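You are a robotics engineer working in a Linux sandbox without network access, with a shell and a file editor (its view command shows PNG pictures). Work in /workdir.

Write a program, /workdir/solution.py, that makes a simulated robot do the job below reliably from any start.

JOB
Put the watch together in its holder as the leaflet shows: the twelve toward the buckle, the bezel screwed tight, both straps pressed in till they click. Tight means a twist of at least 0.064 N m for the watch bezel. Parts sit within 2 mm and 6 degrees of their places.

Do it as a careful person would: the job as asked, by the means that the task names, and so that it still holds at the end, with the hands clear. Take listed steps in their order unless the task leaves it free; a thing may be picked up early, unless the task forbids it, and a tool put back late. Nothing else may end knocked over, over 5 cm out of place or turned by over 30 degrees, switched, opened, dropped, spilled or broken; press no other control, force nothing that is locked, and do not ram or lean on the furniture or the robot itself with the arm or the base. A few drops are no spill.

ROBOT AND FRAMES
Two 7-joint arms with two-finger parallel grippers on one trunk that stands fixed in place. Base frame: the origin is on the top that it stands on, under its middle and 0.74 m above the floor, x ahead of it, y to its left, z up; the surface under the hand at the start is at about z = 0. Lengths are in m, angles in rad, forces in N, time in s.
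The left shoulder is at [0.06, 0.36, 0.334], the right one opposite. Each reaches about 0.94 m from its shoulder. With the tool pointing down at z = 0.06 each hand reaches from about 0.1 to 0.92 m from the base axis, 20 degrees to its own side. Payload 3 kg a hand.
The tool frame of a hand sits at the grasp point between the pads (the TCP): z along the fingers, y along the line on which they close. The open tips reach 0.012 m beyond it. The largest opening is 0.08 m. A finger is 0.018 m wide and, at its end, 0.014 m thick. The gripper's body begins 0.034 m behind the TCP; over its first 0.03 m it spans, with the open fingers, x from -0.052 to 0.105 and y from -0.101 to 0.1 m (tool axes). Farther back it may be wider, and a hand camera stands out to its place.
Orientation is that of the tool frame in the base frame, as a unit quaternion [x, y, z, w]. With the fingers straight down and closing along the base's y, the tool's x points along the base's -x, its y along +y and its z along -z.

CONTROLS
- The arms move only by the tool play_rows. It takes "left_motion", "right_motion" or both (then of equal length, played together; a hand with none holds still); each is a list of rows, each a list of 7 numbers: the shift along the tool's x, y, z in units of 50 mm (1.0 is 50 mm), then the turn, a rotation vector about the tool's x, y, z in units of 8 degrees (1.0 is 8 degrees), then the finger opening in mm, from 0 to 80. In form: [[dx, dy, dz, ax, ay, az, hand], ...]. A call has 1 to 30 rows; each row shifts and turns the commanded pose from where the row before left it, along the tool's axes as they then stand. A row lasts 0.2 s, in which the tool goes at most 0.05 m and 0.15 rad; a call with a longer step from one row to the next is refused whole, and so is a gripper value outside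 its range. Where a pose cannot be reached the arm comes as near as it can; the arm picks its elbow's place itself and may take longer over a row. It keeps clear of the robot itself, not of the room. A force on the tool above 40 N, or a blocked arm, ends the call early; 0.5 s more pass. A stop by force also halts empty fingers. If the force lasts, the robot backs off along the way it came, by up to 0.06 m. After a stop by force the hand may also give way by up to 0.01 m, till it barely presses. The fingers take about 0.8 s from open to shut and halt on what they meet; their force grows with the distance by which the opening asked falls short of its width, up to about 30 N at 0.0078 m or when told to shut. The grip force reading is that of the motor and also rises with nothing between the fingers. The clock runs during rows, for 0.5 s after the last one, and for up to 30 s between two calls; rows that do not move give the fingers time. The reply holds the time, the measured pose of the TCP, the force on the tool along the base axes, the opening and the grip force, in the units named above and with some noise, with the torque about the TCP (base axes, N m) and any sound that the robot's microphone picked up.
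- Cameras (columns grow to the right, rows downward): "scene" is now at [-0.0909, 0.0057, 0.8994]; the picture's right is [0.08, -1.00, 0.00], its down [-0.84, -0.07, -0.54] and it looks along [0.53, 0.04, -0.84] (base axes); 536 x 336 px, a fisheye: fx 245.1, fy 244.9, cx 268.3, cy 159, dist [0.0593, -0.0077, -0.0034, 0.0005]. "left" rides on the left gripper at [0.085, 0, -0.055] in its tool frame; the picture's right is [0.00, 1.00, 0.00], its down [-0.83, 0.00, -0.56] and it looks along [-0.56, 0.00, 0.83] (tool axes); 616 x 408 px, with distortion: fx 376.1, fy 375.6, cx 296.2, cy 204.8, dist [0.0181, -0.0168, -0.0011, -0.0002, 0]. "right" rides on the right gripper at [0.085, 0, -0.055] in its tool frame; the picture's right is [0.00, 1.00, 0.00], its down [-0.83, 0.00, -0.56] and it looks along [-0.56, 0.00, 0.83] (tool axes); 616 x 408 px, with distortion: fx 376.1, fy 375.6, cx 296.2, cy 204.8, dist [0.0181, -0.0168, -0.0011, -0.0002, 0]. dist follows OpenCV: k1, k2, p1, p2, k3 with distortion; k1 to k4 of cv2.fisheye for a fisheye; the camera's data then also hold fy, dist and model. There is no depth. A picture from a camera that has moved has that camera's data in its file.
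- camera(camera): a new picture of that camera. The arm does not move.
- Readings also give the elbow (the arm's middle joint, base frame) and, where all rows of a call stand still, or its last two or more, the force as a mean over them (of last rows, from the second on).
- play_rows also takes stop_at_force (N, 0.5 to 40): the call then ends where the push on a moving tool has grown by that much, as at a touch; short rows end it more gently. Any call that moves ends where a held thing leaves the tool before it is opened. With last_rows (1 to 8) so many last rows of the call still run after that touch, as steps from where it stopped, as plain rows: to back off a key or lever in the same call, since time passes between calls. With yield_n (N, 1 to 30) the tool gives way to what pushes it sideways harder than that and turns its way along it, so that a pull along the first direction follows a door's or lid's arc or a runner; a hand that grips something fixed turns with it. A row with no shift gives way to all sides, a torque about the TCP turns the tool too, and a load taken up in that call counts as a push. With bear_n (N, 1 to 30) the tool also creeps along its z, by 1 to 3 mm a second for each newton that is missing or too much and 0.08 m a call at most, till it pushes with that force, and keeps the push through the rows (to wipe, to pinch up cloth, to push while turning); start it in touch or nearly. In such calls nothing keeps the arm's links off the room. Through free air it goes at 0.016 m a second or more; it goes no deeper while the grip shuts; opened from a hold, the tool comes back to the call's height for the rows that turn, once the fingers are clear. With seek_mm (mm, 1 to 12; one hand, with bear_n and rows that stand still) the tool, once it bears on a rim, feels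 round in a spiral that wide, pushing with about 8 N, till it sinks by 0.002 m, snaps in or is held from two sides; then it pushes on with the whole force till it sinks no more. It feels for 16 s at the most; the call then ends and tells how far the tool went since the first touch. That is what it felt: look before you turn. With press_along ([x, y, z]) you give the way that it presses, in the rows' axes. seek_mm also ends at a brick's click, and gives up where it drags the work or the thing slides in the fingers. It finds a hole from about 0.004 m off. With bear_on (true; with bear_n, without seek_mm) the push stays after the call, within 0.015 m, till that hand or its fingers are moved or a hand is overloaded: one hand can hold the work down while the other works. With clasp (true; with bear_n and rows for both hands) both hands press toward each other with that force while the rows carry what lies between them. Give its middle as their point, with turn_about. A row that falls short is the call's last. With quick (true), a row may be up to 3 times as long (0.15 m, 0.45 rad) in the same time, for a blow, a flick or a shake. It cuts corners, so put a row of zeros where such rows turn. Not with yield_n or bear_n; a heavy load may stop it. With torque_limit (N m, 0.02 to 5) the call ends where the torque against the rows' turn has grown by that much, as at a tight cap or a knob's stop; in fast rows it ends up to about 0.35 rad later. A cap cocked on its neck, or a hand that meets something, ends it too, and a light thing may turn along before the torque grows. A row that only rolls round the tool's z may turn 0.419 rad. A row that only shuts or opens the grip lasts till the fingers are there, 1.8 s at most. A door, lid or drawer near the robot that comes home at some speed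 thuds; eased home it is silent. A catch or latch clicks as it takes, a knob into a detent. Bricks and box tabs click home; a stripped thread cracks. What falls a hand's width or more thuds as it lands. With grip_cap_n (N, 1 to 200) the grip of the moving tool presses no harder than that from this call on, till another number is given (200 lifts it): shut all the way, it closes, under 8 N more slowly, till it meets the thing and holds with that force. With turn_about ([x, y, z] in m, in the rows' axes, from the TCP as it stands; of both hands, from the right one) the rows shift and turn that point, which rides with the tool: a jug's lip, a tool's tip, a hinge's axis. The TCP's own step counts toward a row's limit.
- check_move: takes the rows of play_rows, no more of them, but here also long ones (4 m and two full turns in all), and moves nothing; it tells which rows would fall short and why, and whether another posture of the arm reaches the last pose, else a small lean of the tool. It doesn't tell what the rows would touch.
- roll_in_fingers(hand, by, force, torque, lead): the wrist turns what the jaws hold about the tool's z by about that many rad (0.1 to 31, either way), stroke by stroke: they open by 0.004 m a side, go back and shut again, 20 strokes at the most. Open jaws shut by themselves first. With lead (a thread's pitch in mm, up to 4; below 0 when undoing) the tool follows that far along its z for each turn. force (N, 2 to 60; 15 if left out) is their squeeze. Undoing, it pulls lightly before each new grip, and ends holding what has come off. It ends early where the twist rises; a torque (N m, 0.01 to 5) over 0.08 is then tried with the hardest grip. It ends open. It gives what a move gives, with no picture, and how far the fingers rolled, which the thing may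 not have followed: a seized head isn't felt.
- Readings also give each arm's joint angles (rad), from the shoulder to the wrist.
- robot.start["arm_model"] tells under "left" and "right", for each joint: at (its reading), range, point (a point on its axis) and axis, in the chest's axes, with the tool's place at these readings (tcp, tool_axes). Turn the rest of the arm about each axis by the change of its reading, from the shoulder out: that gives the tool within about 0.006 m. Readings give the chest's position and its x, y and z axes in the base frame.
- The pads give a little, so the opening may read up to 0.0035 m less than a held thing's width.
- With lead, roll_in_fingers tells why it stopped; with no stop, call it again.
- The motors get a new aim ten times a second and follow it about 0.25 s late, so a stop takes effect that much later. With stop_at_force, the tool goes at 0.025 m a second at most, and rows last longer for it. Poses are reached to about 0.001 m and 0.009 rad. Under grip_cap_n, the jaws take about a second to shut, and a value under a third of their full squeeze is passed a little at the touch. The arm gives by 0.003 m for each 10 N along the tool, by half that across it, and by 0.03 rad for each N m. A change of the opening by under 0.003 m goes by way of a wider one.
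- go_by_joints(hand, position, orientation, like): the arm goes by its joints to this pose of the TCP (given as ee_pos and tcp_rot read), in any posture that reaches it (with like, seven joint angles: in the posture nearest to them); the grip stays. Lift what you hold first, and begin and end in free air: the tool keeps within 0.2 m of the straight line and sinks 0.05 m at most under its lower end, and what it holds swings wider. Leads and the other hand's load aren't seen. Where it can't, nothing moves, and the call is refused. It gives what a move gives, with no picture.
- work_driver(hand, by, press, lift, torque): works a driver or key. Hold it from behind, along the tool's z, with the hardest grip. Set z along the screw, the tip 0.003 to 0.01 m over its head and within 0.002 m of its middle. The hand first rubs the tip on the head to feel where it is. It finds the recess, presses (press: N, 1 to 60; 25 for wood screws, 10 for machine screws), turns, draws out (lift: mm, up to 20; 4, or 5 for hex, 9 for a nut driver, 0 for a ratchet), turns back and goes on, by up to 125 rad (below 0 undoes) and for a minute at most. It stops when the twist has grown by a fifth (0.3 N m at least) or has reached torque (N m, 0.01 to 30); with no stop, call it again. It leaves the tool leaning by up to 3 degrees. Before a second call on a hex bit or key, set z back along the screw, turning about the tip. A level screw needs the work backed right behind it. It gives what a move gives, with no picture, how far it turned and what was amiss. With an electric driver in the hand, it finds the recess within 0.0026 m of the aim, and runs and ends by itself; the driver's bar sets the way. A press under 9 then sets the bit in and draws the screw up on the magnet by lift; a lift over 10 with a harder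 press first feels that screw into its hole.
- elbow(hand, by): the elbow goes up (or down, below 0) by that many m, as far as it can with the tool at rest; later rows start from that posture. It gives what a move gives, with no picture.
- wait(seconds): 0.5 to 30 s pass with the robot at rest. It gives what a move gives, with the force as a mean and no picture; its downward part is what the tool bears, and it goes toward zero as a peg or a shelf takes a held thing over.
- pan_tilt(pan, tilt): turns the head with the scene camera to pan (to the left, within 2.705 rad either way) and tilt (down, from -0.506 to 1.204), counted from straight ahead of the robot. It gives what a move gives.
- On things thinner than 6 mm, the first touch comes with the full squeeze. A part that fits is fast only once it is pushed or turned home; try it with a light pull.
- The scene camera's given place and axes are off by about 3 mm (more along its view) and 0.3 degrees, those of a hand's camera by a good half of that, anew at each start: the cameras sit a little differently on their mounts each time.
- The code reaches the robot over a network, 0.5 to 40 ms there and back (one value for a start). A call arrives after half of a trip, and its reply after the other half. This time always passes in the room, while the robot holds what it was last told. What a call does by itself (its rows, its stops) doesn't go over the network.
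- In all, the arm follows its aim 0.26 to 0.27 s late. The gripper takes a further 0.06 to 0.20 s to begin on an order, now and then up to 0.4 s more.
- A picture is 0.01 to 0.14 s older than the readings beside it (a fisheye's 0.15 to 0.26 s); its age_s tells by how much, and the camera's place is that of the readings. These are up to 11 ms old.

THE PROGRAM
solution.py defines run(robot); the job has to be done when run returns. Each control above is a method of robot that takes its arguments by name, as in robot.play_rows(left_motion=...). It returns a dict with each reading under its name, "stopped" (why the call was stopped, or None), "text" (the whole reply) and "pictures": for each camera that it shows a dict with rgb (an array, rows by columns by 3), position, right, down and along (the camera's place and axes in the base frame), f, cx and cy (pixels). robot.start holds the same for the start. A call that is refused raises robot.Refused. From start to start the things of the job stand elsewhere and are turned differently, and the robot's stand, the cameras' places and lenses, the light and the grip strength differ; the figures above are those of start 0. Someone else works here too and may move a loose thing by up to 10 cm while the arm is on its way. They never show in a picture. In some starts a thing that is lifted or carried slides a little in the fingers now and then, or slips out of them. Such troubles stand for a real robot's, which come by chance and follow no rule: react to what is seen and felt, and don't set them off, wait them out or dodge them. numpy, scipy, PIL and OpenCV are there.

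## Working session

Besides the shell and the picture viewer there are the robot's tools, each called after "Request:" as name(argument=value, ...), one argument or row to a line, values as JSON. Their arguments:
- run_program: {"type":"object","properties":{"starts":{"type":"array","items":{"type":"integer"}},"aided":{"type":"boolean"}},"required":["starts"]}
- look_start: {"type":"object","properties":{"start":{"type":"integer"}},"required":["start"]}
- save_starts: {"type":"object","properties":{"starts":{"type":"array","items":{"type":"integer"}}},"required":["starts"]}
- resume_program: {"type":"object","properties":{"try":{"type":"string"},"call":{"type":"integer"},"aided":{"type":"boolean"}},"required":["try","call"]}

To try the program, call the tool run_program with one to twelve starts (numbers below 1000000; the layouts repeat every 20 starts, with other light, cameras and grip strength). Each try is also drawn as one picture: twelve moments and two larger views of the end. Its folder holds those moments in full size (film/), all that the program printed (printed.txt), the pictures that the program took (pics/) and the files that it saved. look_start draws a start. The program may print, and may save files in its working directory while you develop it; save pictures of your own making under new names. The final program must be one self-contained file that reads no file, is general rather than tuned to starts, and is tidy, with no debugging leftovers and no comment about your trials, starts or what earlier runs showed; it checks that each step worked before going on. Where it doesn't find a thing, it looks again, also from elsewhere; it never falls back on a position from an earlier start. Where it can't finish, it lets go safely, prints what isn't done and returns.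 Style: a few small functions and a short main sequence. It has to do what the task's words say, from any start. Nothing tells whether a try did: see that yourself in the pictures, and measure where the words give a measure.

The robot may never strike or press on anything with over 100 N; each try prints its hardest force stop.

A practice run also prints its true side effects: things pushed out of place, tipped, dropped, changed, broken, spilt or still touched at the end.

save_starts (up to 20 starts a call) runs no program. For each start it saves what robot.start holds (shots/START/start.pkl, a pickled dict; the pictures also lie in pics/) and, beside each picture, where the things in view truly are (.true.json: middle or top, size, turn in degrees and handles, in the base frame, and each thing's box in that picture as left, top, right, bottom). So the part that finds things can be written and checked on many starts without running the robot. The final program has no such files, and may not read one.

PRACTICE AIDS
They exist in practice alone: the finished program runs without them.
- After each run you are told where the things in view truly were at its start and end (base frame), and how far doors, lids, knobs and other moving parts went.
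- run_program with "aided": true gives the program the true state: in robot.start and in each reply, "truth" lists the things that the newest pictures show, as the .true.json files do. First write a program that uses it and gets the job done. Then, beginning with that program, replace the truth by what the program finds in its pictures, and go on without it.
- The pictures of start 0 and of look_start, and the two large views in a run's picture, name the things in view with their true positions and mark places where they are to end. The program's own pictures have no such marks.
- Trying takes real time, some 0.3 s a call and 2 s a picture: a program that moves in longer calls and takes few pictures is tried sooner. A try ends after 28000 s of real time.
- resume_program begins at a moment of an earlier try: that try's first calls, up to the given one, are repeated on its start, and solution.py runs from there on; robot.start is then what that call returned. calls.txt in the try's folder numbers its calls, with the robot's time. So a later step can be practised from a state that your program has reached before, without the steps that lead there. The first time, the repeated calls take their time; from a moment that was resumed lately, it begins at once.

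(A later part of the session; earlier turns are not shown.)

```bash
cd /workdir; cat src/e_bench.py
```

```text
# ---------------------------------------------------------------- finding things

@dataclass(eq=False)
class Thing:
    name: str
    outline: np.ndarray
    stand: np.ndarray = None            # the top of what it lies on at first
    inset: np.ndarray = None            # what shows of it in its seat
    seat: np.ndarray = None             # its place in the case's frame
    mount: Callable = None              # puts it there from the hand
    check: Callable = None              # tells whether it is there
    mend: Callable = None               # sets it right without lifting it ...
    leeway: float = 0.0                 # ... if it lies within so many mm of its seat
    round: bool = False                 # it looks the same however it is turned
    grips: tuple = ((0, 0, -4),)        # where the fingertips may hold it, the best first: mm in its own frame
    width: float = 36.0                 # mm between the fingers
    squeeze: float = 12.0               # N
    turns: tuple = tuple(range(0, 360, 15))     # of the hand on it, degrees
    frame: np.ndarray = None            # where it was last
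    home: np.ndarray = None             # where it was seen first, in the case's frame
    held: np.ndarray = None             # how it lies in the tool's frame
    fast: bool = False                  # it was felt to be screwed tight, or heard to click home
    done: bool = False

    def points(self, frame):
        return carried(self.outline[:, :3], frame)

    def shows(self, view, leeway):
        """Whether one view bears out that the thing still is where it was, within so many mm."""
        frame, quality = fit(self.outline, [view], self.frame, within((1, 1, 0), (0, 0, 0 if self.round else 1)), rounds=16)
        return quality > 0.4 and apart(frame, self.frame) < leeway * MM


class Bench:
    """The board with the case and the loose parts, one arm at work and the other one parked."""

    def __init__(self, robot, parts):
        self.robot, self.parts = robot, parts
        self.arm, self.idle = Arm(robot, 'right', self.hear), Arm(robot, 'left', self.hear)
        self.case = Thing('case', CASE)
        self.middle = None
        self.views = []                 # the latest pictures
        self.bumps = []                 # points at which the fingertips met something unforeseen
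        self.present = None             # the part being worked on
        self.clicked = []

    def hear(self, sounds):
        """A snap is the present strap catching in the lugs; a pop is the last one that caught coming out again."""
        for sound in re.findall('snap|pop', sounds):
            if sound == 'snap' and self.present and self.present.mount is press_in:
                self.clicked.append(self.present)
                self.present.fast = True
            elif sound == 'pop' and self.clicked:
                strap = self.clicked.pop()
                strap.fast = strap.done = False

    def seat(self, part):
        return self.case.frame @ part.seat

    def obstacles(self, part):
        """Points on top of all that may be in the way of the fingers: the holder, the stands and the other parts."""
        stands = [carried(other.stand, self.case.frame @ other.home) for other in self.parts if other.home is not None]
        others = [other.points(other.frame) for other in self.parts if other is not part and other.frame is not None]
        return np.vstack([carried(np.vstack([HOLDER, BOARD_EDGE]), self.case.frame), *stands, *others, *self.bumps])

    def find_board(self):
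        for pan, tilt in ((0.15, 1.15), (-0.3, 1.0), (0.6, 1.0), (0.0, 0.7)):
            self.robot.pan_tilt(pan=pan, tilt=tilt)
            views = [View(self.robot.camera(camera='scene')['pictures']['scene'])]
            frame = candidates(MAT, views, (0.35, 0.0), np.arange(0, 180, 10) * DEG, cell=4 * MM)[0]
            if score(MAT, views, frame[None], reach=6 * MM)[0] > 0.3:
                self.middle = place(at_height(frame, 0.0))
                return
        raise Trouble('the board is not in sight')

    def prepare(self):
        """Parks the arms, finds the board and takes stock of what lies on it."""
        self.arm.park()
        self.idle.park()
        self.find_board()
        self.arm.come(self.middle + STATIONS[0])
        views = self.survey(STATIONS[0])
        self.case.frame = next(iter(self.search(self.case, views, tilt=8)), None)
        near = self.view_case()
        self.case.frame = max(self.case.frame, self.case.frame @ spin(np.pi), key=lambda frame: score(CROWN, near, frame[None])[0])
        for part in sorted(self.parts, key=lambda part: part.outline is GLASS):
            for frame in self.search(part, views, tilt=8)[:1]:
                part.frame, part.home = frame, inverse(self.case.frame) @ frame

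    def choose(self, routes):
        """The first of routes(arm), lists of tool poses, that an arm can follow. The arms change over if the idle one does better."""
        arms = [self.arm] if self.arm.load else [self.arm, self.idle]
        for arm in sorted(arms, key=lambda arm: (arm.misses // 2, -arm.room(routes(arm)[0]))):
            options = routes(arm)
            if arm is self.idle:
                self.arm.park(facing=self.middle)
                self.arm, self.idle = self.idle, self.arm
            if not arm.poised:
                arm.come(self.middle + STATIONS[0])
            if arm.reaches(*options[0]):
                return options[0]
            self.idle.park(facing=place(options[0][0]))
            for route in options:
                if arm.reaches(*route):
                    return route
        raise Trouble('it is out of reach')

    def pictures(self, routes):
        self.arm.rise()
        self.views = []
        for tool in self.choose(routes):
            self.arm.move(tool)
            self.views.append(self.arm.look())
        return self.views

    def survey(self, station):
        """Two views from above that take in the whole board."""
        self.arm.rise(0.2)
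        return self.pictures(lambda arm: [[tool_at(self.middle + station, arm.sign * yaw * DEG) @ pose(y=y) for y in (-0.06, 0.06)]
                                          for yaw in (180, 135, 90)])

    def close_up(self, thing, frame):
        """Two near views of a thing, with the hand clear of the leaflet behind the board and whatever it holds kept level."""
        x, y, z = np.minimum(thing.points(frame).mean(axis=0), (1, 1, 0.04))

        def routes(arm):
            attitude = pose(*-place(arm.tool())) @ arm.tool() if arm.load else tool_at((0, 0, 0), arm.sign * 90 * DEG)
            centres = [pose(min(x + out, self.middle[0] + 0.025), y, z) @ spin(arm.sign * turn * DEG) @ attitude
                       for turn in (0, 45, -45, 90, -90) for out in (0.0, 0.03, 0.06)]
            return [[at_height(centre @ pose(-0.02, side, z - CLEAR), CLEAR) for side in (-0.05, 0.05)] for centre in centres]
        return self.pictures(routes)

    def search(self, thing, views, tilt=25):
        """Where the thing may be, the best match first. The case's mouth looks like a ring and any pale disc like the glass."""
        taken = [self.case.frame] if thing.mend else []
        if thing.outline is GLASS:
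            taken += [self.case.frame @ part.home for part in self.parts if part is not thing and part.home is not None]
        yaws = [split(self.case.frame)[1]] if thing.round else np.arange(0, 360, 10) * DEG
        if thing is self.case and thing.frame is not None:
            yaws = split(thing.frame)[1] + np.arange(-60, 61, 10) * DEG
        pitch = tilt if np.ptp(thing.outline[:, 0]) < 50 * MM else 6        # a long thing may roll, but hardly stands on end
        spread = within((3, 3, 5), (tilt, pitch, 0 if thing.round else 7))
        fits = [fit(thing.outline, views, guess, spread, rounds=12 + tilt // 2, count=160)
                for guess in candidates(thing.outline, views, self.middle, yaws, count=8)]
        return [frame for frame, quality in sorted(fits, key=lambda found: -found[1])
                if quality > 0.35 and all(apart(frame, other) > max(thing.leeway, 4) * MM for other in taken)]

    def confirm(self, thing, guess):
        """Looks closely whether the thing is there, and if so notes its exact frame."""
        views = self.close_up(thing, guess)
        upright = thing is self.case
        if upright:
            guess = level(guess)
            views = [view.without(carried(HEAD, guess)) for view in views]
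        for shift, turn in ((2.5, 4), (7, 15)):
            tilt = 0 if upright else turn
            frame, quality = fit(thing.outline, views, guess, within(shift, (tilt, tilt, 0 if thing.round else turn)))
            if quality > GOOD:
                thing.frame = frame
                return True
        return False

    def guesses(self, thing):
        """Where to look for a thing: where it was, then round about there, then from one station after the other."""
        if thing.frame is not None:
            yield thing.frame
            yield from self.search(thing, self.views)[:2]
        for station in STATIONS:
            yield from self.search(thing, self.survey(station))[:2]

    def locate(self, thing):
        tried = []
        for guess in self.guesses(thing):
            if all(np.linalg.norm(place(guess) - place(other)) > 5 * MM for other in tried):
                tried.append(guess)
                if self.confirm(thing, guess):
                    return True
        return False

    def view_case(self):
        if not self.locate(self.case):
            raise Trouble('the case is not in sight')
        return self.views
```

```bash
cd /workdir; cat src/f_steps.py src/g_main.py
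```

```text
# ---------------------------------------------------------------- picking up and carrying

def tips_at(tool, height):
    """The tool moved up or down till the lowest corner of its fingertips is at this height."""
    lowest = carried(np.array([(9 * MM, 0, TIP), (-9 * MM, 0, TIP)]), tool)[:, 2].min()
    return pose(z=height - lowest) @ tool


def clash(bench, tool, opening, obstacles):
    """By how many mm the open fingers would reach into the obstacles, or the gripper's body among them or into the leaflet."""
    x, y, z = carried(obstacles, inverse(tool)).T / MM
    under = (np.abs(x) < 10.5) & (np.abs(np.abs(y) - opening / 2 - 7) < 8.5)
    ahead, _, above = (carried(BODY, tool) - bench.middle).T / MM
    return max(0, *(TIP / MM - z[under]), *(30 - above), *(ahead - np.polyval(LEAFLET, above)))


def grasps(bench, part, frame, obstacles):
    """Tool poses that take the part as it lies at this frame, each after its rank; the first figure tells how badly it fits (0 is well).

    The fingers point down and close level. On a stand they may lean away from the leaflet; for a slanting part they reach deeper."""
    bottom = carried(part.outline[:, :3] * (1, 1, 0), frame)[:, 2].min()
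    floor = min(bottom, bench.case.frame[2, 3] + FLOOR)
    ways = []
    for choice, grip in enumerate(part.grips):
        for turn in part.turns:
            hold = frame @ pose(*np.multiply(grip, MM), turn=turn * DEG * UP)
            tips = raised(level(hold), -5 * np.sin(slant(frame)))
            tips = at_height(tips, max(tips[2, 3], floor - 1 * MM)) @ FLIP
            for lean in (0, 5, 10) if bottom > floor + 8 * MM else (0,):
                tool = tips @ pose(turn=(-np.sign(tips[0, 1]) * lean * DEG, 0, 0)) @ pose(z=-TIP)
                flaws = round(abs(hold[2, 1]) / 0.5) + round(clash(bench, tool, part.width + 14, obstacles) / 5)
                ways.append(((flaws, choice, lean), tool))
    return ways


def misfit(bench, part, frame, obstacles):
    return min(rank[0] for rank, _ in grasps(bench, part, frame, obstacles))


def grasp_routes(bench, arm, part):
    """Ways to take a part to its seat, the best first."""
    ways = []
    for rank, pick in grasps(bench, part, part.frame, bench.obstacles(part)):
        put = bench.seat(part) @ inverse(level(part.frame)) @ pick
        ways.append(((*rank, arm.strain(pick) + arm.strain(put)),
                     [at_height(pick, HOVER), pick, at_height(pick, HOVER), at_height(put, HOVER), put]))
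    return [route for _, route in sorted(ways, key=lambda way: way[0])]


def close_on(arm, part):
    arm.grip(0, grip_cap_n=part.squeeze)
    if not -3 < arm.read('opening') / MM - part.width < 5:
        arm.grip(part.width + 14)
        part.frame = None
        raise Trouble('the fingers did not close on it')


def pick_up(bench, part):
    over, grasp = bench.choose(lambda arm: grasp_routes(bench, arm, part))[:2]
    arm = bench.arm
    arm.width = part.width + 14
    arm.move(over)
    if not part.shows(arm.look(), leeway=2.5):
        raise Trouble('it is no longer there')
    if arm.feel(grasp):
        if arm.tool()[2, 3] > grasp[2, 3] + 7 * MM:
            bench.bumps.append(carried(MM * np.array([(0, side * (arm.width / 2 + 7), 12) for side in (-1, 1)]), arm.tool()))
            raise Trouble('something is in the way of the fingers')
        grasp = at_height(grasp, arm.tool()[2, 3] + 0.5 * MM)
    arm.settle(grasp, (1.0, 0.5, 0.7))
    close_on(arm, part)
    held = inverse(arm.tool()) @ part.frame
    part.held, arm.load = pose(y=-carried(np.array([(place(inverse(held))[0], 0, MM)]), held)[0, 1]) @ held, part
    if arm.feel(raised(arm.tool(), 10), force=5):
        arm.let_go()
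        raise Trouble('it is caught on something')


def aim(bench, part):
    """Carries the part over its seat; gives the tool pose that seats it, from a fresh look at the case and at the part in the fingers."""
    arm = bench.arm
    arm.rise(HOVER)
    arm.move(at_height(bench.seat(part) @ inverse(part.held), HOVER))
    views = [arm.look()]
    if not bench.case.shows(views[0].without(part.points(arm.tool() @ part.held)).without(carried(HEAD, bench.case.frame)), leeway=1.2):
        views = bench.view_case()
    views = [view.seen_from(arm.mount) for view in views]
    spread = within((2.5, 0.5, 2.5), (1.5, 6, 0 if part.round else 2))
    held, quality = fit(part.outline, views, part.held, spread, pivot=pose(z=0.8 * TIP))
    if quality > max(0.5, score(part.outline, views, part.held[None])[0] + 0.1):
        part.held = held
    return bench.seat(part) @ inverse(part.held)


def approach(arm, tool, tolerance, tries=12):
    arm.move(at_height(tool, max(HOVER, tool[2, 3] + 6 * MM)), raised(tool, 6), step=0.02)
    arm.settle(raised(tool, 6), 1.2)
    arm.move(tool, step=2 * MM)
    arm.settle(tool, tolerance, tries)


def lay_down(arm, frame):
    """Lowers the held part to this frame, or till it touches, and lets it go."""
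    tool = frame @ inverse(arm.load.held)
    arm.rise(HOVER)
    arm.move(at_height(tool, HOVER))
    arm.settle(at_height(tool, HOVER), 1.2)
    arm.feel(tool, force=2.5, step=2 * MM)
    arm.let_go()


# ---------------------------------------------------------------- parts that have fallen

def lay_flat(bench, part):
    """Sets a part that hangs aslant in the fingers on a bare spot, where it comes to lie flat."""
    arm, obstacles = bench.arm, cKDTree(bench.obstacles(part)[:, :2])
    spots = [bench.case.frame @ spot for spot in CLEARINGS]
    spot = min(spots, key=lambda spot: (obstacles.query(place(spot)[:2])[0] < 30 * MM, apart(spot, arm.tool())))
    lay_down(arm, tips_at(pose(*place(spot) - place(arm.tool())) @ arm.tool(), spot[2, 3] + 1 * MM) @ part.held)
    part.frame = at_height(level(part.frame), spot[2, 3])


def way_out(bench, part, pad):
    """A short chain of small shifts for the pad on the part, which brings it past the obstacles to where it can be grasped.

    The part follows only about half as far as the pad goes, so where there is room the chain is gone twice."""
    flat, obstacles = level(part.frame), bench.obstacles(part)
    both = np.vstack([carried(part.outline[:, :3] - 4 * MM * part.outline[:, 3:6], flat), pad])
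    tree = cKDTree(obstacles[obstacles[:, 2] > part.points(part.frame)[:, 2].mean() + 1 * MM, :2])
    queue, seen = [(0, [(0, 0)])], set()

    def shift(cell):
        return pose(*flat[:3, :2] @ cell * 5 * MM)

    def scrape(cell, points=both):
        return np.sum(tree.query(carried(points, shift(cell))[:, :2])[0] < 3 * MM)

    @cache
    def open_at(cell):
        return misfit(bench, part, shift(cell) @ flat, obstacles) == 0

    while queue and len(seen) < 2000:
        cost, path = heappop(queue)
        x, y = path[-1]
        if (x, y) not in seen and shift((x, y))[0, 3] < 8 * MM:          # never on toward the leaflet
            seen.add((x, y))
            if len(path) > 3 and not scrape((x, y)) and all(open_at((x + i, y + j)) for i, j in ((0, 0), (2, 0), (-2, 0), (0, 1), (0, -1))):
                again = takewhile(lambda cell: not scrape(cell, pad), [(x + i, y + j) for i, j in path[1:]])
                return [shift(cell) for cell in [*path, *again][:20]]
            for cell in ((x + 1, y), (x - 1, y), (x, y + 1), (x, y - 1)):
                heappush(queue, (cost + 1 + 2 * scrape(cell), path + [cell]))
    raise Trouble('it is hemmed in')


def drag(bench, part):
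    """Draws a part that the fingers cannot get round into the open, under their shut tips."""
    obstacles, floor = bench.obstacles(part), bench.case.frame[2, 3] + FLOOR
    middle = at_height(level(part.frame @ pose(*part.outline[:, :3].mean(axis=0))), floor)
    tools = [middle @ pose(y=side * MM) @ spin(turn * DEG) @ FLIP @ pose(z=-TIP) for side in (0, 5, -5, 9, -9) for turn in (90, 270, 0, 180)]
    tools.sort(key=lambda tool: round(clash(bench, tool, 0, obstacles) / 4))
    over, low = bench.choose(lambda arm: [[at_height(tool, HOVER), tool] for tool in tools if arm.strain(tool) < 120 * DEG])
    arm, shifts = bench.arm, way_out(bench, part, carried(flat_top((-8, 8), (-13, 13), 0), low))
    arm.width = 0.0
    arm.move(over)
    arm.settle(over, 1.0)
    arm.feel(raised(low, -8), force=2.5, step=2 * MM)
    arm.play(arm.rows([shift @ arm.tool() for shift in shifts], step=2.6 * MM), bear_n=3)
    part.frame = pose(*place(shifts[-1]) / 2) @ level(part.frame)


def take_over(bench, part):
    """The idle hand takes a strap from behind, clear of the fingers that hold it, and is the working one from then on."""
    giver, taker = bench.arm, bench.idle
    frame = giver.tool() @ part.held @ pose(z=2.5 * MM, turn=(np.pi, 0, 0))
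    holds = [pose(*np.multiply(grip, MM), turn=turn * DEG * UP) @ FLIP @ pose(z=-TIP) for grip in part.grips for turn in part.turns]
    tool = frame @ min(holds, key=lambda hold: (abs(place(inverse(giver.tool()) @ frame @ hold)[0]) < 26 * MM,
                                                round(taker.strain(bench.seat(part) @ hold))))
    taker.present(tool @ pose(z=-0.08))
    taker.width = part.width + 20
    taker.move(tool @ pose(z=-0.03))
    if taker.feel(tool):
        raise Trouble('the hands are in each other\'s way')
    taker.settle(tool, (1.0, 0.5, 1.0))
    close_on(taker, part)
    giver.let_go()
    part.frame, part.held, taker.load = None, inverse(taker.tool()) @ frame, part
    bench.arm, bench.idle = taker, giver


def turn_over(bench, part):
    """Turns a strap face up by passing it from hand to hand."""
    sign = bench.arm.sign
    bench.arm.present(tool_at(MEETING, sign * 90 * DEG, tilt=(sign * 90 * DEG, 0, 0)))
    try:
        take_over(bench, part)
    finally:
        bench.idle.play(bench.idle.rows([bench.idle.tool() @ pose(z=-0.06)], step=0.015))
        bench.idle.park()
        bench.arm.come(bench.middle + STATIONS[0])


# ---------------------------------------------------------------- the parts that lie loose in the case

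def drop_in(bench, part):
    """The fingers do not fit into the case, so they let the part go just over its mouth."""
    low = tips_at(aim(bench, part), bench.case.frame[2, 3] + 1.5 * MM)
    approach(bench.arm, raised(low, 3), (0.8, 0.8, 1.5))
    if not bench.arm.feel(low, step=1.5 * MM):
        bench.arm.settle(low, (0.8, 0.8, 1.0))
    bench.arm.let_go()


def over_case(bench, yaw, millimetres):
    return tips_at(tool_at(place(bench.case.frame), yaw * DEG), bench.case.frame[2, 3] + millimetres * MM)


def nudge(bench, part):
    """Draws the fingertips together just over the mouth, to push in a part that hangs on its edge."""
    bench.view_case()
    arm = bench.arm
    for yaw in (45, 135):
        tool = over_case(bench, arm.sign * yaw, 1.2)
        arm.width = 72.0
        approach(arm, raised(tool, 10), 1.0)
        if not arm.feel(tool, step=1.5 * MM):
            arm.settle(tool, (1.0, 1.0, 0.4))
        arm.grip(36, grip_cap_n=3)
        arm.grip(50)
        arm.rise()


def looks_seated(bench, part):
    views = bench.view_case()
    frame, quality = fit(part.inset, views, bench.seat(part), within(0.7, (0, 0, 0 if part.round else 3)))
    error = inverse(bench.seat(part)) @ frame
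    return quality > GOOD and np.linalg.norm(place(error)) < 2 * MM and abs(split(error)[1]) < 4 * DEG


def feels_seated(bench, part):
    """The glass hardly shows, so the shut fingers feel whether its top is level with the mouth."""
    bench.view_case()
    arm = bench.arm
    arm.width = 0.0
    flush = over_case(bench, arm.sign * 90, 0)
    approach(arm, raised(flush, 7), 1.0)
    arm.feel(raised(flush, -3), force=2.5, step=1 * MM)
    top = arm.tool()[2, 3] - flush[2, 3]
    arm.rise()
    arm.grip(60)
    return -0.9 * MM < top < 1.7 * MM


# ---------------------------------------------------------------- the bezel and the straps

def screw_on(bench, part):
    arm, tool = bench.arm, aim(bench, part)
    approach(arm, raised(tool, 7), (0.4, 0.4, 1.0), tries=25)
    arm.play([], rest=10, bear_n=4)
    if arm.tool()[2, 3] > raised(tool, 4.5)[2, 3]:
        raise Trouble('it does not go onto the thread')
    arm.let_go()
    tighten(bench, part)


def tighten(bench, part):
    """Turns the bezel clockwise till two strokes have met the twist. The light grip slides before the thread can strip."""
    bench.arm.rise(HOVER)
    start, end = bench.choose(lambda arm: [[over_case(bench, arm.sign * middle + yaw, -1) for yaw in (70, -70)] for middle in (90, 120, 150)])
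    arm, stops = bench.arm, 0
    arm.width = part.width + 14
    approach(arm, raised(start, 8), 1.0)
    for _ in range(12):
        arm.move(start)
        arm.settle(start, (0.5, 0.4, 0.8))
        close_on(arm, part)
        stroke = arm.rows([pose(*place(arm.tool()) - place(end)) @ end], step=MM)
        if 'torque' in str(arm.play(stroke, torque_limit=TIGHT, bear_n=2)):
            stops += 1
            arm.play(arm.rows([arm.tool() @ spin(15 * DEG)], step=MM, turn=0.06))       # a stop lets the wrist spring back a little
        arm.grip(part.width + 14)
        if stops == 2:
            part.fast = True
            return
    raise Trouble('it does not get tight')


def lay_out(bench, part):
    """Lays a strap on its bar or, if this arm cannot get there, on a stand that is free, leaning away from the leaflet."""
    spots = [bench.seat(part) @ pose(x=12 * MM)]
    for other in bench.parts:
        if other.mount is press_in and other.home is not None and (other is part or other.done):
            home = bench.case.frame @ other.home @ pose(x=other.stand[:, 0].mean() - part.stand[:, 0].mean())
            spots.append(pose(*place(home), turn=(0, -10 * DEG, 0)) @ spin(split(home)[1]))
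    tool = bench.choose(lambda arm: [[at_height(tool, HOVER), tool] for tool in spots @ inverse(part.held)])[-1]
    lay_down(bench.arm, tool @ part.held)


def coax(arm, part, seat):
    """For a strap that has not clicked at the first push: feels for the gap, slides it to and fro under pressure, then eases it."""
    arm.play([], rest=3, bear_n=6, seek_mm=3)
    for shift in (0.0, -1.2, 1.2, 1.2, -1.2):
        if not part.fast:
            arm.play(arm.rows([pose(*seat[:3, 0] * shift * MM) @ arm.tool()], step=0.5 * MM), rest=3, bear_n=5)
    if not part.fast:
        arm.move(raised(arm.tool(), 2), step=1 * MM)


def press_in(bench, part):
    """Presses the rolled end down between the lugs till it clicks. That takes a square hold, so a strap is first laid on its bar."""
    arm, seat = bench.arm, bench.seat(part)
    tool = seat @ inverse(part.held)
    square = slant(FLIP @ part.held) < 4 * DEG and abs(place(inverse(part.held))[0] / MM - part.grips[0][0]) < 4
    on_bar = part.frame is not None and apart(part.frame, seat) < 25 * MM
    if part.fast:                       # it lay between the lugs and caught as it was lifted: straight back down
        tool = at_height(arm.tool(), tool[2, 3])
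    elif on_bar and fit(STITCHES, bench.views, part.frame, within((0, 0.4, 0.4), (1, 0, 0.3)), rounds=10)[1] < 0.25:
        return turn_over(bench, part)
    elif not (on_bar and square):
        return lay_out(bench, part)
    else:
        arm.grip(0, grip_cap_n=25)
        arm.move(raised(tool, 5.5), step=2 * MM)
        arm.settle(raised(tool, 5.5), (0.5, 0.3, 0.7), tries=25)
    arm.feel(raised(tool, -3), force=5, step=1.5 * MM)
    if not part.fast:
        coax(arm, part, seat)
    arm.let_go()


def is_tight(bench, part):
    return part.fast and looks_seated(bench, part)


def is_clicked(bench, part):
    frame, quality = fit(part.outline, bench.view_case(), bench.seat(part), within(1.0, 2))
    return part.fast and quality > 0.5 and apart(frame, bench.seat(part)) < 4 * MM


# ---------------------------------------------------------------- the job

def watch_parts():
    """The parts in the order of the leaflet."""
    loose = dict(mount=drop_in, mend=nudge, leeway=12)
    strap = dict(mount=press_in, check=is_clicked, grips=[(x, 0, -4) for x in (24, 40, 10, 68, 83)], width=20, turns=(0, 180))
    lugs = pose(25 * MM, 0, -10 * MM)
    return [
        Thing('spacer ring', SPACER, round_top(16), SPACER_INSET, pose(z=-9 * MM), check=looks_seated, round=True, **loose),
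        Thing('movement', DIAL, round_top(11), DIAL_INSET, pose(z=-9 * MM), check=looks_seated, grips=[(0, 0, 1)], **loose),
        Thing('dial rim', RIM, round_top(16.5), RIM, pose(z=-4 * MM), check=looks_seated, round=True, **loose),
        Thing('glass', GLASS, round_top(11), None, pose(z=-2 * MM), check=feels_seated, round=True, **loose),
        Thing('bezel', BEZEL, round_top(22), BEZEL, pose(z=-5 * MM), screw_on, is_tight, tighten, leeway=1.5, round=True, grips=[(0, 0, 3.3)], width=47),
        Thing('buckle strap', BUCKLE_STRAP, flat_top((4, 60), (-6, 6), 0), None, lugs, **strap),
        Thing('long strap', LONG_STRAP, flat_top((6, 97), (-6, 6), 0), None, spin(np.pi) @ lugs, **strap)]


def attempt(bench, part):
    """One go at a part from wherever it is: in the hand, nearly in its seat, or somewhere on the board."""
    def nearly_seated():
        return part.frame is not None and apart(part.frame, bench.seat(part)) < part.leeway * MM

    if not bench.arm.load:
        if nearly_seated() or not bench.locate(part) or nearly_seated():
            part.frame = None
            if part.mend is None:
                raise Trouble('it is not in sight')
            return part.mend(bench, part)
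        if misfit(bench, part, part.frame, bench.obstacles(part)) > (2 if part.mend else 0):
            return drag(bench, part)
        pick_up(bench, part)
        if part.mend and slant(part.frame) > 8 * DEG:
            return lay_flat(bench, part)
    part.mount(bench, part)


@contextmanager
def noted(part):
    try:
        yield
    except Trouble as trouble:
        print(f'{part.name}: {trouble}')


def assemble(bench, part):
    bench.present, bench.arm.misses, bench.idle.misses = part, 0, 0
    for _ in range(20):
        with noted(part):
            if bench.arm.load or not part.fast:
                attempt(bench, part)
        with noted(part):
            bench.arm.rise(HOVER)
            if not bench.arm.load and part.check(bench, part):
                part.frame, part.done = bench.seat(part), True
                return
    raise Trouble(f'the {part.name} could not be fitted')


def run(robot):
    parts = watch_parts()
    bench = Bench(robot, parts)
    try:
        bench.prepare()
        for part in 2 * parts:          # the second round is for a strap that has come out again
            if not part.done:
                assemble(bench, part)
    except (Trouble, Blocked, robot.Refused) as trouble:
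        print(f'Stopped: {trouble}.')
    try:
        if bench.arm.load:
            lay_flat(bench, bench.arm.load)
        bench.arm.park()
    except (Trouble, Blocked, robot.Refused) as trouble:
        print(f'The hand could not be drawn back: {trouble}.')
    undone = ', '.join(part.name for part in parts if not part.done)
    print(f'Not done: {undone}.' if undone else 'The watch is together.')
```

```bash
cd /workdir; cat dev/exp_slip.py; echo ------; cat dev/harness.py; echo -----; cat dev/pv.py dev/ld.py; ls runs | tail -20
```

```text
# ======== experiment: drop parts on purpose while they are carried
_play, _DROPS, _T0 = Arm.play, {}, _time.time()
def _play2(self, rows, rest=1, **options):
    if _time.time() - _T0 > 2300: raise Blocked('experiment timed out')
    if 'rnd' not in _ST: _ST['rnd'] = np.random.default_rng(int(self.robot.start['pictures']['scene']['rgb'].sum()))
    rnd, part = _ST['rnd'], self.load
    if part and any(k in part.name for k in WHICH) and _DROPS.get(part.name, 0) < TIMES and not options and 4 < len(rows) < 28 and np.abs(np.array(rows)[:, :2]).sum() > 1.0:
        _DROPS[part.name] = _DROPS.get(part.name, 0) + 1
        k = int(rnd.integers(1, len(rows)))
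        rows = [list(r) for r in rows[:k + 3]]
        for r in rows[k:]: r[6] = part.width + 10
        self.reply = self.robot.play_rows(**{f'{self.side}_motion': rows + [[0.0] * 6 + [part.width + 10]] * 3})
        _log('DROP', part.name, _desc(self.tool()))
        print('DROP', part.name)
        return _play(self, [], 1)
    return _play(self, rows, rest, **options)
Arm.play = _play2
------


# ======== development harness
import pickle as _pickle, time as _time, sys as _sys, re as _re
_KNOWN = _re.compile(r'(t|left_.*?|right_.*?|chest .*?|head pan, tilt|.* joints allow .*?):')
np.set_printoptions(suppress=True, linewidth=220, precision=1, sign=' ')
_LOG = open('log.txt', 'w'); _SHOTS = []; _ST = dict(n=0, truth={}, truth_now={}, t=0, pics=0)
def _log(*a): print(f"[{_ST['n']:3d} {_ST['t']:4.0f}s]", *a, file=_LOG, flush=True)
def _desc(f):
    t, y = split(f if f[2, 2] > 0 else f @ FLIP); return np.r_[place(f) * 1000, t[:2] / DEG, y / DEG]
class _Spy:
    def __init__(s, r): s._r = r; s.start = r.start; s.Refused = r.Refused
    def __getattr__(s, k):
        def call(**kw):
            _ST['n'] += 1
            out = getattr(s._r, k)(**kw)
            _ST['t'] = out.get('t', _ST['t'])
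            extra = [l for l in str(out.get('text')).split('\n') if l and not l.startswith('stops so far') and not (l.startswith('hardest press') and _ST.get('hard') == l or l.startswith('hardest press') and _ST.update(hard=l)) and not _KNOWN.match(l)]
            if extra and k not in ('check_move', 'camera') and not out.get('stopped') or 'limit' in str(out.get('stopped')): _log('    TEXT', k, out.get('stopped'), extra)
            if k == 'check_move' and 'every row is in reach' not in out['text']: _log('    CHECK', [a for a in kw], out['text'][:300])
            if out.get('stopped') or out.get('heard') or _ST.get('torque'):
                _ST['torque'] = 'torque grew' in (out.get('stopped') or '')
                side = 'left' if 'left_motion' in kw or kw.get('hand') == 'left' else 'right'
                _log('   ', k, (out.get('stopped') or '').replace('the force on the tool changed by as much as was asked', 'TOUCH').split(';')[0][:90], 'HEARD', out.get('heard'), np.array(out[side + '_ee_pos']) * 1000, out[side + '_force'], out[side + '_ft_torque'], out[side + '_opening'], np.array(out[side + '_joint angles']))
            for t in out.get('truth') or []:
                if 'size' in t and 'leaflet' not in t['name']:
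                    v = np.r_[np.array(t['centre']) * 1000, t['yaw'], t['tilt']]
                    _ST['truth_now'][t['name']] = v
                    if t['name'] not in _ST['truth'] or np.abs(v - _ST['truth'][t['name']]).max() > 1.1:
                        if t['name'] in _ST['truth']: _log('        truth', t['name'], v)
                        _ST['truth'][t['name']] = v
            return out
        return call
def _name(E): return next((k for k, v in globals().items() if v is E and k.isupper()), '?')
_fit = fit
def fit(edges, views, guess, spread, pivot=None, **kw):
    f, q = _fit(edges, views, guess, spread, pivot, **kw)
    if 'count' not in kw:
        d = inverse(guess) @ f
        hand = pivot is not None and edges is not OPEN_PADS
        _log('  fit', _name(edges), 'IN HAND' if hand else _desc(f), f'q={q:.2f}', 'moved', (place(f) - place(guess)) * 1000,
             (guess[:3, :3] @ Rotation.from_matrix(d[:3, :3]).as_rotvec()) / DEG, f'q0={score(edges, views, guess[None])[0]:.2f}')
        _SHOTS.append(dict(fit=_name(edges), views=[v.picture.get('_id') for v in views], guess=guess, frame=f, hand=hand, q=q, n=_ST['n']))
    return f, q
_look = Arm.look
def _look2(self):
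    v = _look(self); v.picture['_id'] = len(_SHOTS)
    p = dict(v.picture); p['rgb'] = cv2.imencode('.png', p['rgb'])[1]
    _SHOTS.append(dict(pic=p, load=self.load and self.load.name, held=self.load and self.load.held, truth=dict(_ST['truth_now']), tool=self.tool(), mount=self.mount, opening=self.read('opening'), side=self.side, n=_ST['n']))
    return v
Arm.look = _look2
def _wrap(owner, name):
    f = owner[name] if isinstance(owner, dict) else getattr(owner, name)
    def g(*a, **k):
        n0 = _ST['n']
        if name not in ('settle', 'feel', 'grip'): _log('>', name, *[x.name for x in a if isinstance(x, Thing)])
        r = f(*a, **k)
        if name in ('settle', 'feel'): _log('   ', name, a[0].side, _ST['n'] - n0, 'calls, err', place(inverse(a[1]) @ a[0].tool()) * 1000, 'at', _desc(a[0].tool()), r or '')
        elif name == 'grip': _log('    grip', a[1], a[0].read('opening'), a[0].read('finger_force'), a[0].read('force'), a[0].read('ft_torque'), a[0].side, np.array(a[0].read('joint angles')))
        elif name in ('come', 'present'): _log('   ', a[0].side, np.array(a[0].read('joint angles')))
        elif isinstance(r, (bool, np.bool_)): _log('<', name, r)
        elif name == 'way_out': _log('<', name, *[place(x)[:2] * 1000 for x in r[::2]])
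        elif name == 'search': _log('<', name, *[_desc(x) for x in r[:2]])
        return r
    if isinstance(owner, dict): owner[name] = g
    else: setattr(owner, name, g)
for _n in ('settle', 'feel', 'grip', 'come', 'present'): _wrap(Arm, _n)
for _n in ('survey', 'search'): _wrap(Bench, _n)
for _n in ('pick_up', 'drop_in', 'nudge', 'looks_seated', 'feels_seated', 'screw_on', 'tighten', 'press_in', 'is_clicked', 'lay_down', 'coax', 'lay_out', 'drag', 'lay_flat', 'way_out', 'turn_over', 'take_over'): _wrap(globals(), _n)
_run = run
def run(robot):
    t0 = _time.time()
    try: _run(_Spy(robot))
    finally:
        _pickle.dump(_SHOTS, open('shots.pkl', 'wb'))
        print('last seen', *[f'{k}: {v}' for k, v in _ST['truth_now'].items()], sep='\n   ', file=_LOG, flush=True)
        print('calls', _ST['n'], 'robot s', round(_ST['t']), 'real s', round(_time.time() - t0))
-----
from ld import *
# usage: pv.py cols run:n,n,n run:n ...
t=[]
for a in sys.argv[2:]:
    run,ns=a.split(':'); S,view=shots(run); P=[i for i,s in enumerate(S) if 'pic' in s]
    for n in map(int,ns.split(',')):
        i=min(P,key=lambda i:abs(S[i]['n']-n)); im=S[i]['pic']['rgb'].copy(); cv2.putText(im,f"{run} {S[i]['n']}",(5,15),0,0.5,(255,255,0),1); t.append(im)
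show(t,int(sys.argv[1]))
import sys, pickle, glob, time
exec(''.join(open(f'/workdir/src/{n}.py').read() for n in ('a_head','b_parts','c_view')))
np.set_printoptions(suppress=True, linewidth=200, precision=2)
STARTS = (20,24,34,43,51,66,79,90)
OFF = dict(case=(-0.05,0,.041),spacer=(-0.045,0.165,.0275),movement=(.015,.1,.028),glass=(.025,0,.025),rim=(.015,-.1,.025),bezel=(-.045,-.168,.0305),buckle=(0.079,-0.113,0.024),long=(0.079,0.111,0.024))
def _hide(self, tool, opening):
    f = FINGER_HULL + [0, opening / 2, 0]
    self.clear = self.without(carried(f, tool)).without(carried(f * [1, -1, 1], tool)).clear
View.hide_fingers = _hide
def calib(s):
    v = View(s['pic'])
    seen, sc = fit(OPEN_PADS, [v], s['tool'], within(2.5, 0.2), rounds=40)
    return inverse(seen) @ v.frame, sc
def load(k):
    S = pickle.load(open(f'/workdir/runs/022_start{k}/data.pkl','rb'))
    mv=[t for t in [x for x in S if x['tag']=='survey'][0]['truth'] if t['name']=='watch movement'][0]['centre']
    B=np.array([round((mv[0]-0.0155)/0.0125)*0.0125+0.0005,mv[1]-0.1,0])
    M = {s['side']: calib(s)[0] for s in S if s['tag']=='start'}
    for s in S:
        if s['side']!='scene':
            s['view'] = View(s['pic']); s['view'].frame = s['tool'] @ M[s['side']]; s['view'].hide_fingers(s['tool'], s['opening'])
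    return S, B
def u8(a): return np.clip(np.nan_to_num(a),0,255).astype(np.uint8)
def show(tiles, cols, name='/workdir/pics/z.png'):
    tiles = [u8(t) for t in tiles]
    while len(tiles)%cols: tiles.append(np.zeros_like(tiles[0]))
    cv2.imwrite(name, np.vstack([np.hstack(tiles[i:i+cols]) for i in range(0,len(tiles),cols)])[:,:,::-1])
def top(v, frame, half, res):
    hx, hy = np.broadcast_to(half, 2)
    X, Y = np.meshgrid(np.arange(-hx, hx+res/2, res), -np.arange(-hy, hy+res/2, res))
    P = np.stack([X,Y,0*X],-1) @ frame[:3,:3].T + place(frame)
    return cv2.remap(v.picture['rgb'], v.pixels(P), None, cv2.INTER_CUBIC)
def draw(v, edges, frame, half=100, zoom=1.5):
    cam = place(inverse(frame) @ v.frame); P = edges[:,:3]-np.outer((np.sum((cam-edges[:,:3])*edges[:,3:6],1)>0)*edges[:,6], UP)
    uv = v.pixels(P @ frame[:3,:3].T + place(frame)); c = (uv.max(0)+uv.min(0))/2
    A = np.array([[zoom,0,half*zoom-zoom*c[0]],[0,zoom,half*zoom-zoom*c[1]]])
    im = cv2.warpAffine(v.picture['rgb']*(0.6+0.4*v.clear[...,None]), A, (int(2*half*zoom),)*2, flags=cv2.INTER_CUBIC); im = u8(im*1.2).copy()
    for q in uv: cv2.circle(im, tuple(np.round((A@[*q,1])*16).astype(int)), 12, (0,255,255), -1, cv2.LINE_AA, 4)
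    return im
def desc(f, ref=np.zeros(3)):
    t, y = split(f); return np.r_[(place(f)-ref)*1000, t[:2]/DEG, y/DEG]
_M8 = None
def old(f):
    global _M8
    if _M8 is None:
        s = pickle.load(open('/workdir/shots/8/start.pkl','rb'))
        _M8 = calib(dict(pic=s['pictures']['right'], tool=pose(*s['right_ee_pos'],turn=Rotation.from_quat(s['right_tcp_rot']).as_rotvec())))[0]
    S = pickle.load(open(f'/workdir/runs/{f}.pkl','rb'))
    for s in S:
        s['tool'] = pose(*s['pos'],turn=Rotation.from_quat(s['quat']).as_rotvec())
        s['view'] = View(s['pic']); s['view'].frame = s['tool'] @ _M8; s['view'].hide_fingers(s['tool'], s['opening'])
    return S
TRUE = dict(case=(-0.05,0,.041,-90),spacer=(-0.045,0.165,.023,0),movement=(.015,.1,.023,-115),rim=(.015,-.1,.023,0),bezel=(-.045,-.168,.023,0),buckle=(0.079,-0.068,0.021,-90),long=(0.079,0.0575,0.021,90),glass=(.025,0,.023,0))
def truef(B,tag): t=TRUE[tag]; return pose(*(B+t[:3]))@spin(t[3]*DEG)
EDG = dict(case=CASE,spacer=SPACER,movement=DIAL,rim=RIM,bezel=BEZEL,buckle=BUCKLE_STRAP,long=LONG_STRAP,glass=GLASS)
ORI = ('case','movement','buckle','long')
def shots(run):
    S = pickle.load(open(f'/workdir/runs/{run}/shots.pkl','rb'))
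    for s in S:
        if 'pic' in s:
            p = dict(s['pic']); p['rgb'] = cv2.imdecode(p['rgb'], 1); s['pic'] = p
    def view(i):
        s = S[i]
        if 'view' not in s:
            v = View(s['pic']); v.frame = s['tool'] @ s['mount']; v.hide_fingers(s['tool'], s['opening']); s['view'] = v
        return s['view']
    return S, view
def samples(kind, tag, name='set.pkl', _c={}):
    if name not in _c: _c[name] = pickle.load(open('/workdir/dev/'+name,'rb'))
    out=[]
    for o in _c[name]:
        if o[0]==kind and o[1]==tag:
            V=[]
            for p,f,tool,op in o[2]:
                p=dict(p); p['rgb']=cv2.imdecode(p['rgb'],1); v=View(p); v.frame=f; v.hide_fingers(tool,op); V.append(v)
            out.append((V,o[3],o[4]))
    return out
051_start60
051_start63
051_start64
051_start74
052_start63
052_start64
052_start74
052_start79
053_start60
053_start64
054_start60
054_start64
055_start64
056_start64
057_start80
057_start83
057_start84
057_start88
057_start94
057_start99
```

```bash
cd /workdir; grep -v CHECK runs/057_start94/log.txt | tail -40 | cut -c1-260; cat runs/057_start94/printed.txt
```

```text
[346  466s]         truth buckle strap [236. 119.  33. -91. 180.]
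[346  466s]     feel right 1 calls, err [-0.6  1.  -0.1] at [236.8 153.7  43.8   1.3  -0.   89.5] 
[347  467s]     grip 32 0.0323 0.2 [-1.3, 0.0, -1.0] [0.03, -0.03, 0.01] right [ 0.5  0.7  0.7  2.2 -0.9  0.6  0.3]
[348  469s] > is_clicked buckle strap
[354  472s]   fit CASE [238.2 200.3  41.1   0.    0.  -90.7] q=0.87 moved [-0.  -0.1  0.4] [ 0.   0.  -0.1] q0=0.86
[354  472s]   fit BUCKLE_STRAP [237.1 173.2  32.1   0.7   0.3 -90.7] q=0.47 moved [-0.9 -2.2  1. ] [ 0.7  0.3 -0. ] q0=0.31
[354  472s] < is_clicked False
[359  476s]   fit BUCKLE_STRAP [237.  163.4  30.7  -1.2   0.  -91.2] q=0.93 moved [ 0.2 -0.7 -0.2] [-1.2 -0.1 -0.9] q0=0.73
[359  476s] > pick_up buckle strap
[362  478s]   fit BUCKLE_STRAP [237.  163.2  30.7  -1.2   0.  -91.3] q=0.93 moved [-0.  -0.1  0. ] [-0.  -0.  -0.1] q0=0.93
[363  481s]     feel right 1 calls, err [-2.5  0.6  1.2] at [236.  141.8  37.8   0.2  -0.   88.9] 
[364  482s]     settle right 1 calls, err [-0.8  0.4 -0.2] at [236.1 140.1  39.2   0.2  -0.   88.9] 
[365  484s]     grip 0 0.0203 10.0 [-1.0, 0.9, 0.0] [0.01, -0.02, 0.01] right [ 0.4  0.7  0.7  2.2 -0.9  0.6  0.3]
[366  485s]         truth buckle strap [237. 117.  43. -91. 179.]
[366  485s]     feel right 1 calls, err [ 1.5 -0.9  0.2] at [236.9 138.7  49.    0.2  -0.   88.9] 
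[366  485s] > press_in buckle strap
[366  485s]   fit STITCHES [236.1 163.4  31.4  -1.2   0.6 -91.2] q=0.01 moved [-0.9  0.   0.8] [ 0.   0.6  0. ] q0=0.01
[366  485s] > turn_over buckle strap
[366  485s] > present
[367  490s]         truth buckle strap [236. 117. 356. -91. 179.]
[368  490s] > lay_flat buckle strap
[368  490s] > lay_down
[369  495s]         truth buckle strap [320. 128.  70. -91. 179.]
[369  495s]     settle right 0 calls, err [-0.1 -0.3  0.8] at [319.9 149.4  75.2   0.2  -0.   88.9] 
[370  501s]     play_rows stopped in row 25 (right hand): TOUCH HEARD None [ 320.8  150.4   29.7] [-0.2, 0.4, 0.3] [0.02, -0.02, 0.02] 0.0204 [ 0.4  0.8  0.7  2.  -0.9  0.6  0.1]
[370  501s]         truth buckle strap [321. 129.  26. -90. 174.]
[370  501s]     feel right 1 calls, err [-1.1 -1.2 -8.5] at [320.8 150.4  29.7   0.2  -0.   88.9] True
[371  502s]         truth buckle strap [324. 127.  12. -75. 179.]
[371  502s]     grip 32 0.0317 0.1 [0.7, -0.1, 0.9] [0.0, 0.02, -0.02] right [ 0.4  0.8  0.7  2.  -0.9  0.6  0.1]
last seen
   watch movement: [238. 201.  34. -89.   0.]
   watch bezel: [238. 201.  40. -90.   0.]
   buckle strap: [324. 127.  12. -75. 179.]
   long watch strap: [367. 311.  23. -90.   0.]
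   open watch case: [236. 201.  35. -91.   0.]
   watch board: [288. 200.  18. -90.   0.]
   movement spacer ring: [238. 199.  34. -90.   0.]
   dial rim: [238. 201.  38. -91.   0.]
   watch glass: [238. 201.  40. -90.   0.]
   cloth basket: [ 423. -300.   40.  -90.    0.]
DROP buckle strap
buckle strap: it slipped out of the fingers
Stopped: it found no way there; nothing moved.
Not done: buckle strap, long strap.
calls 373 robot s 507 real s 867
```

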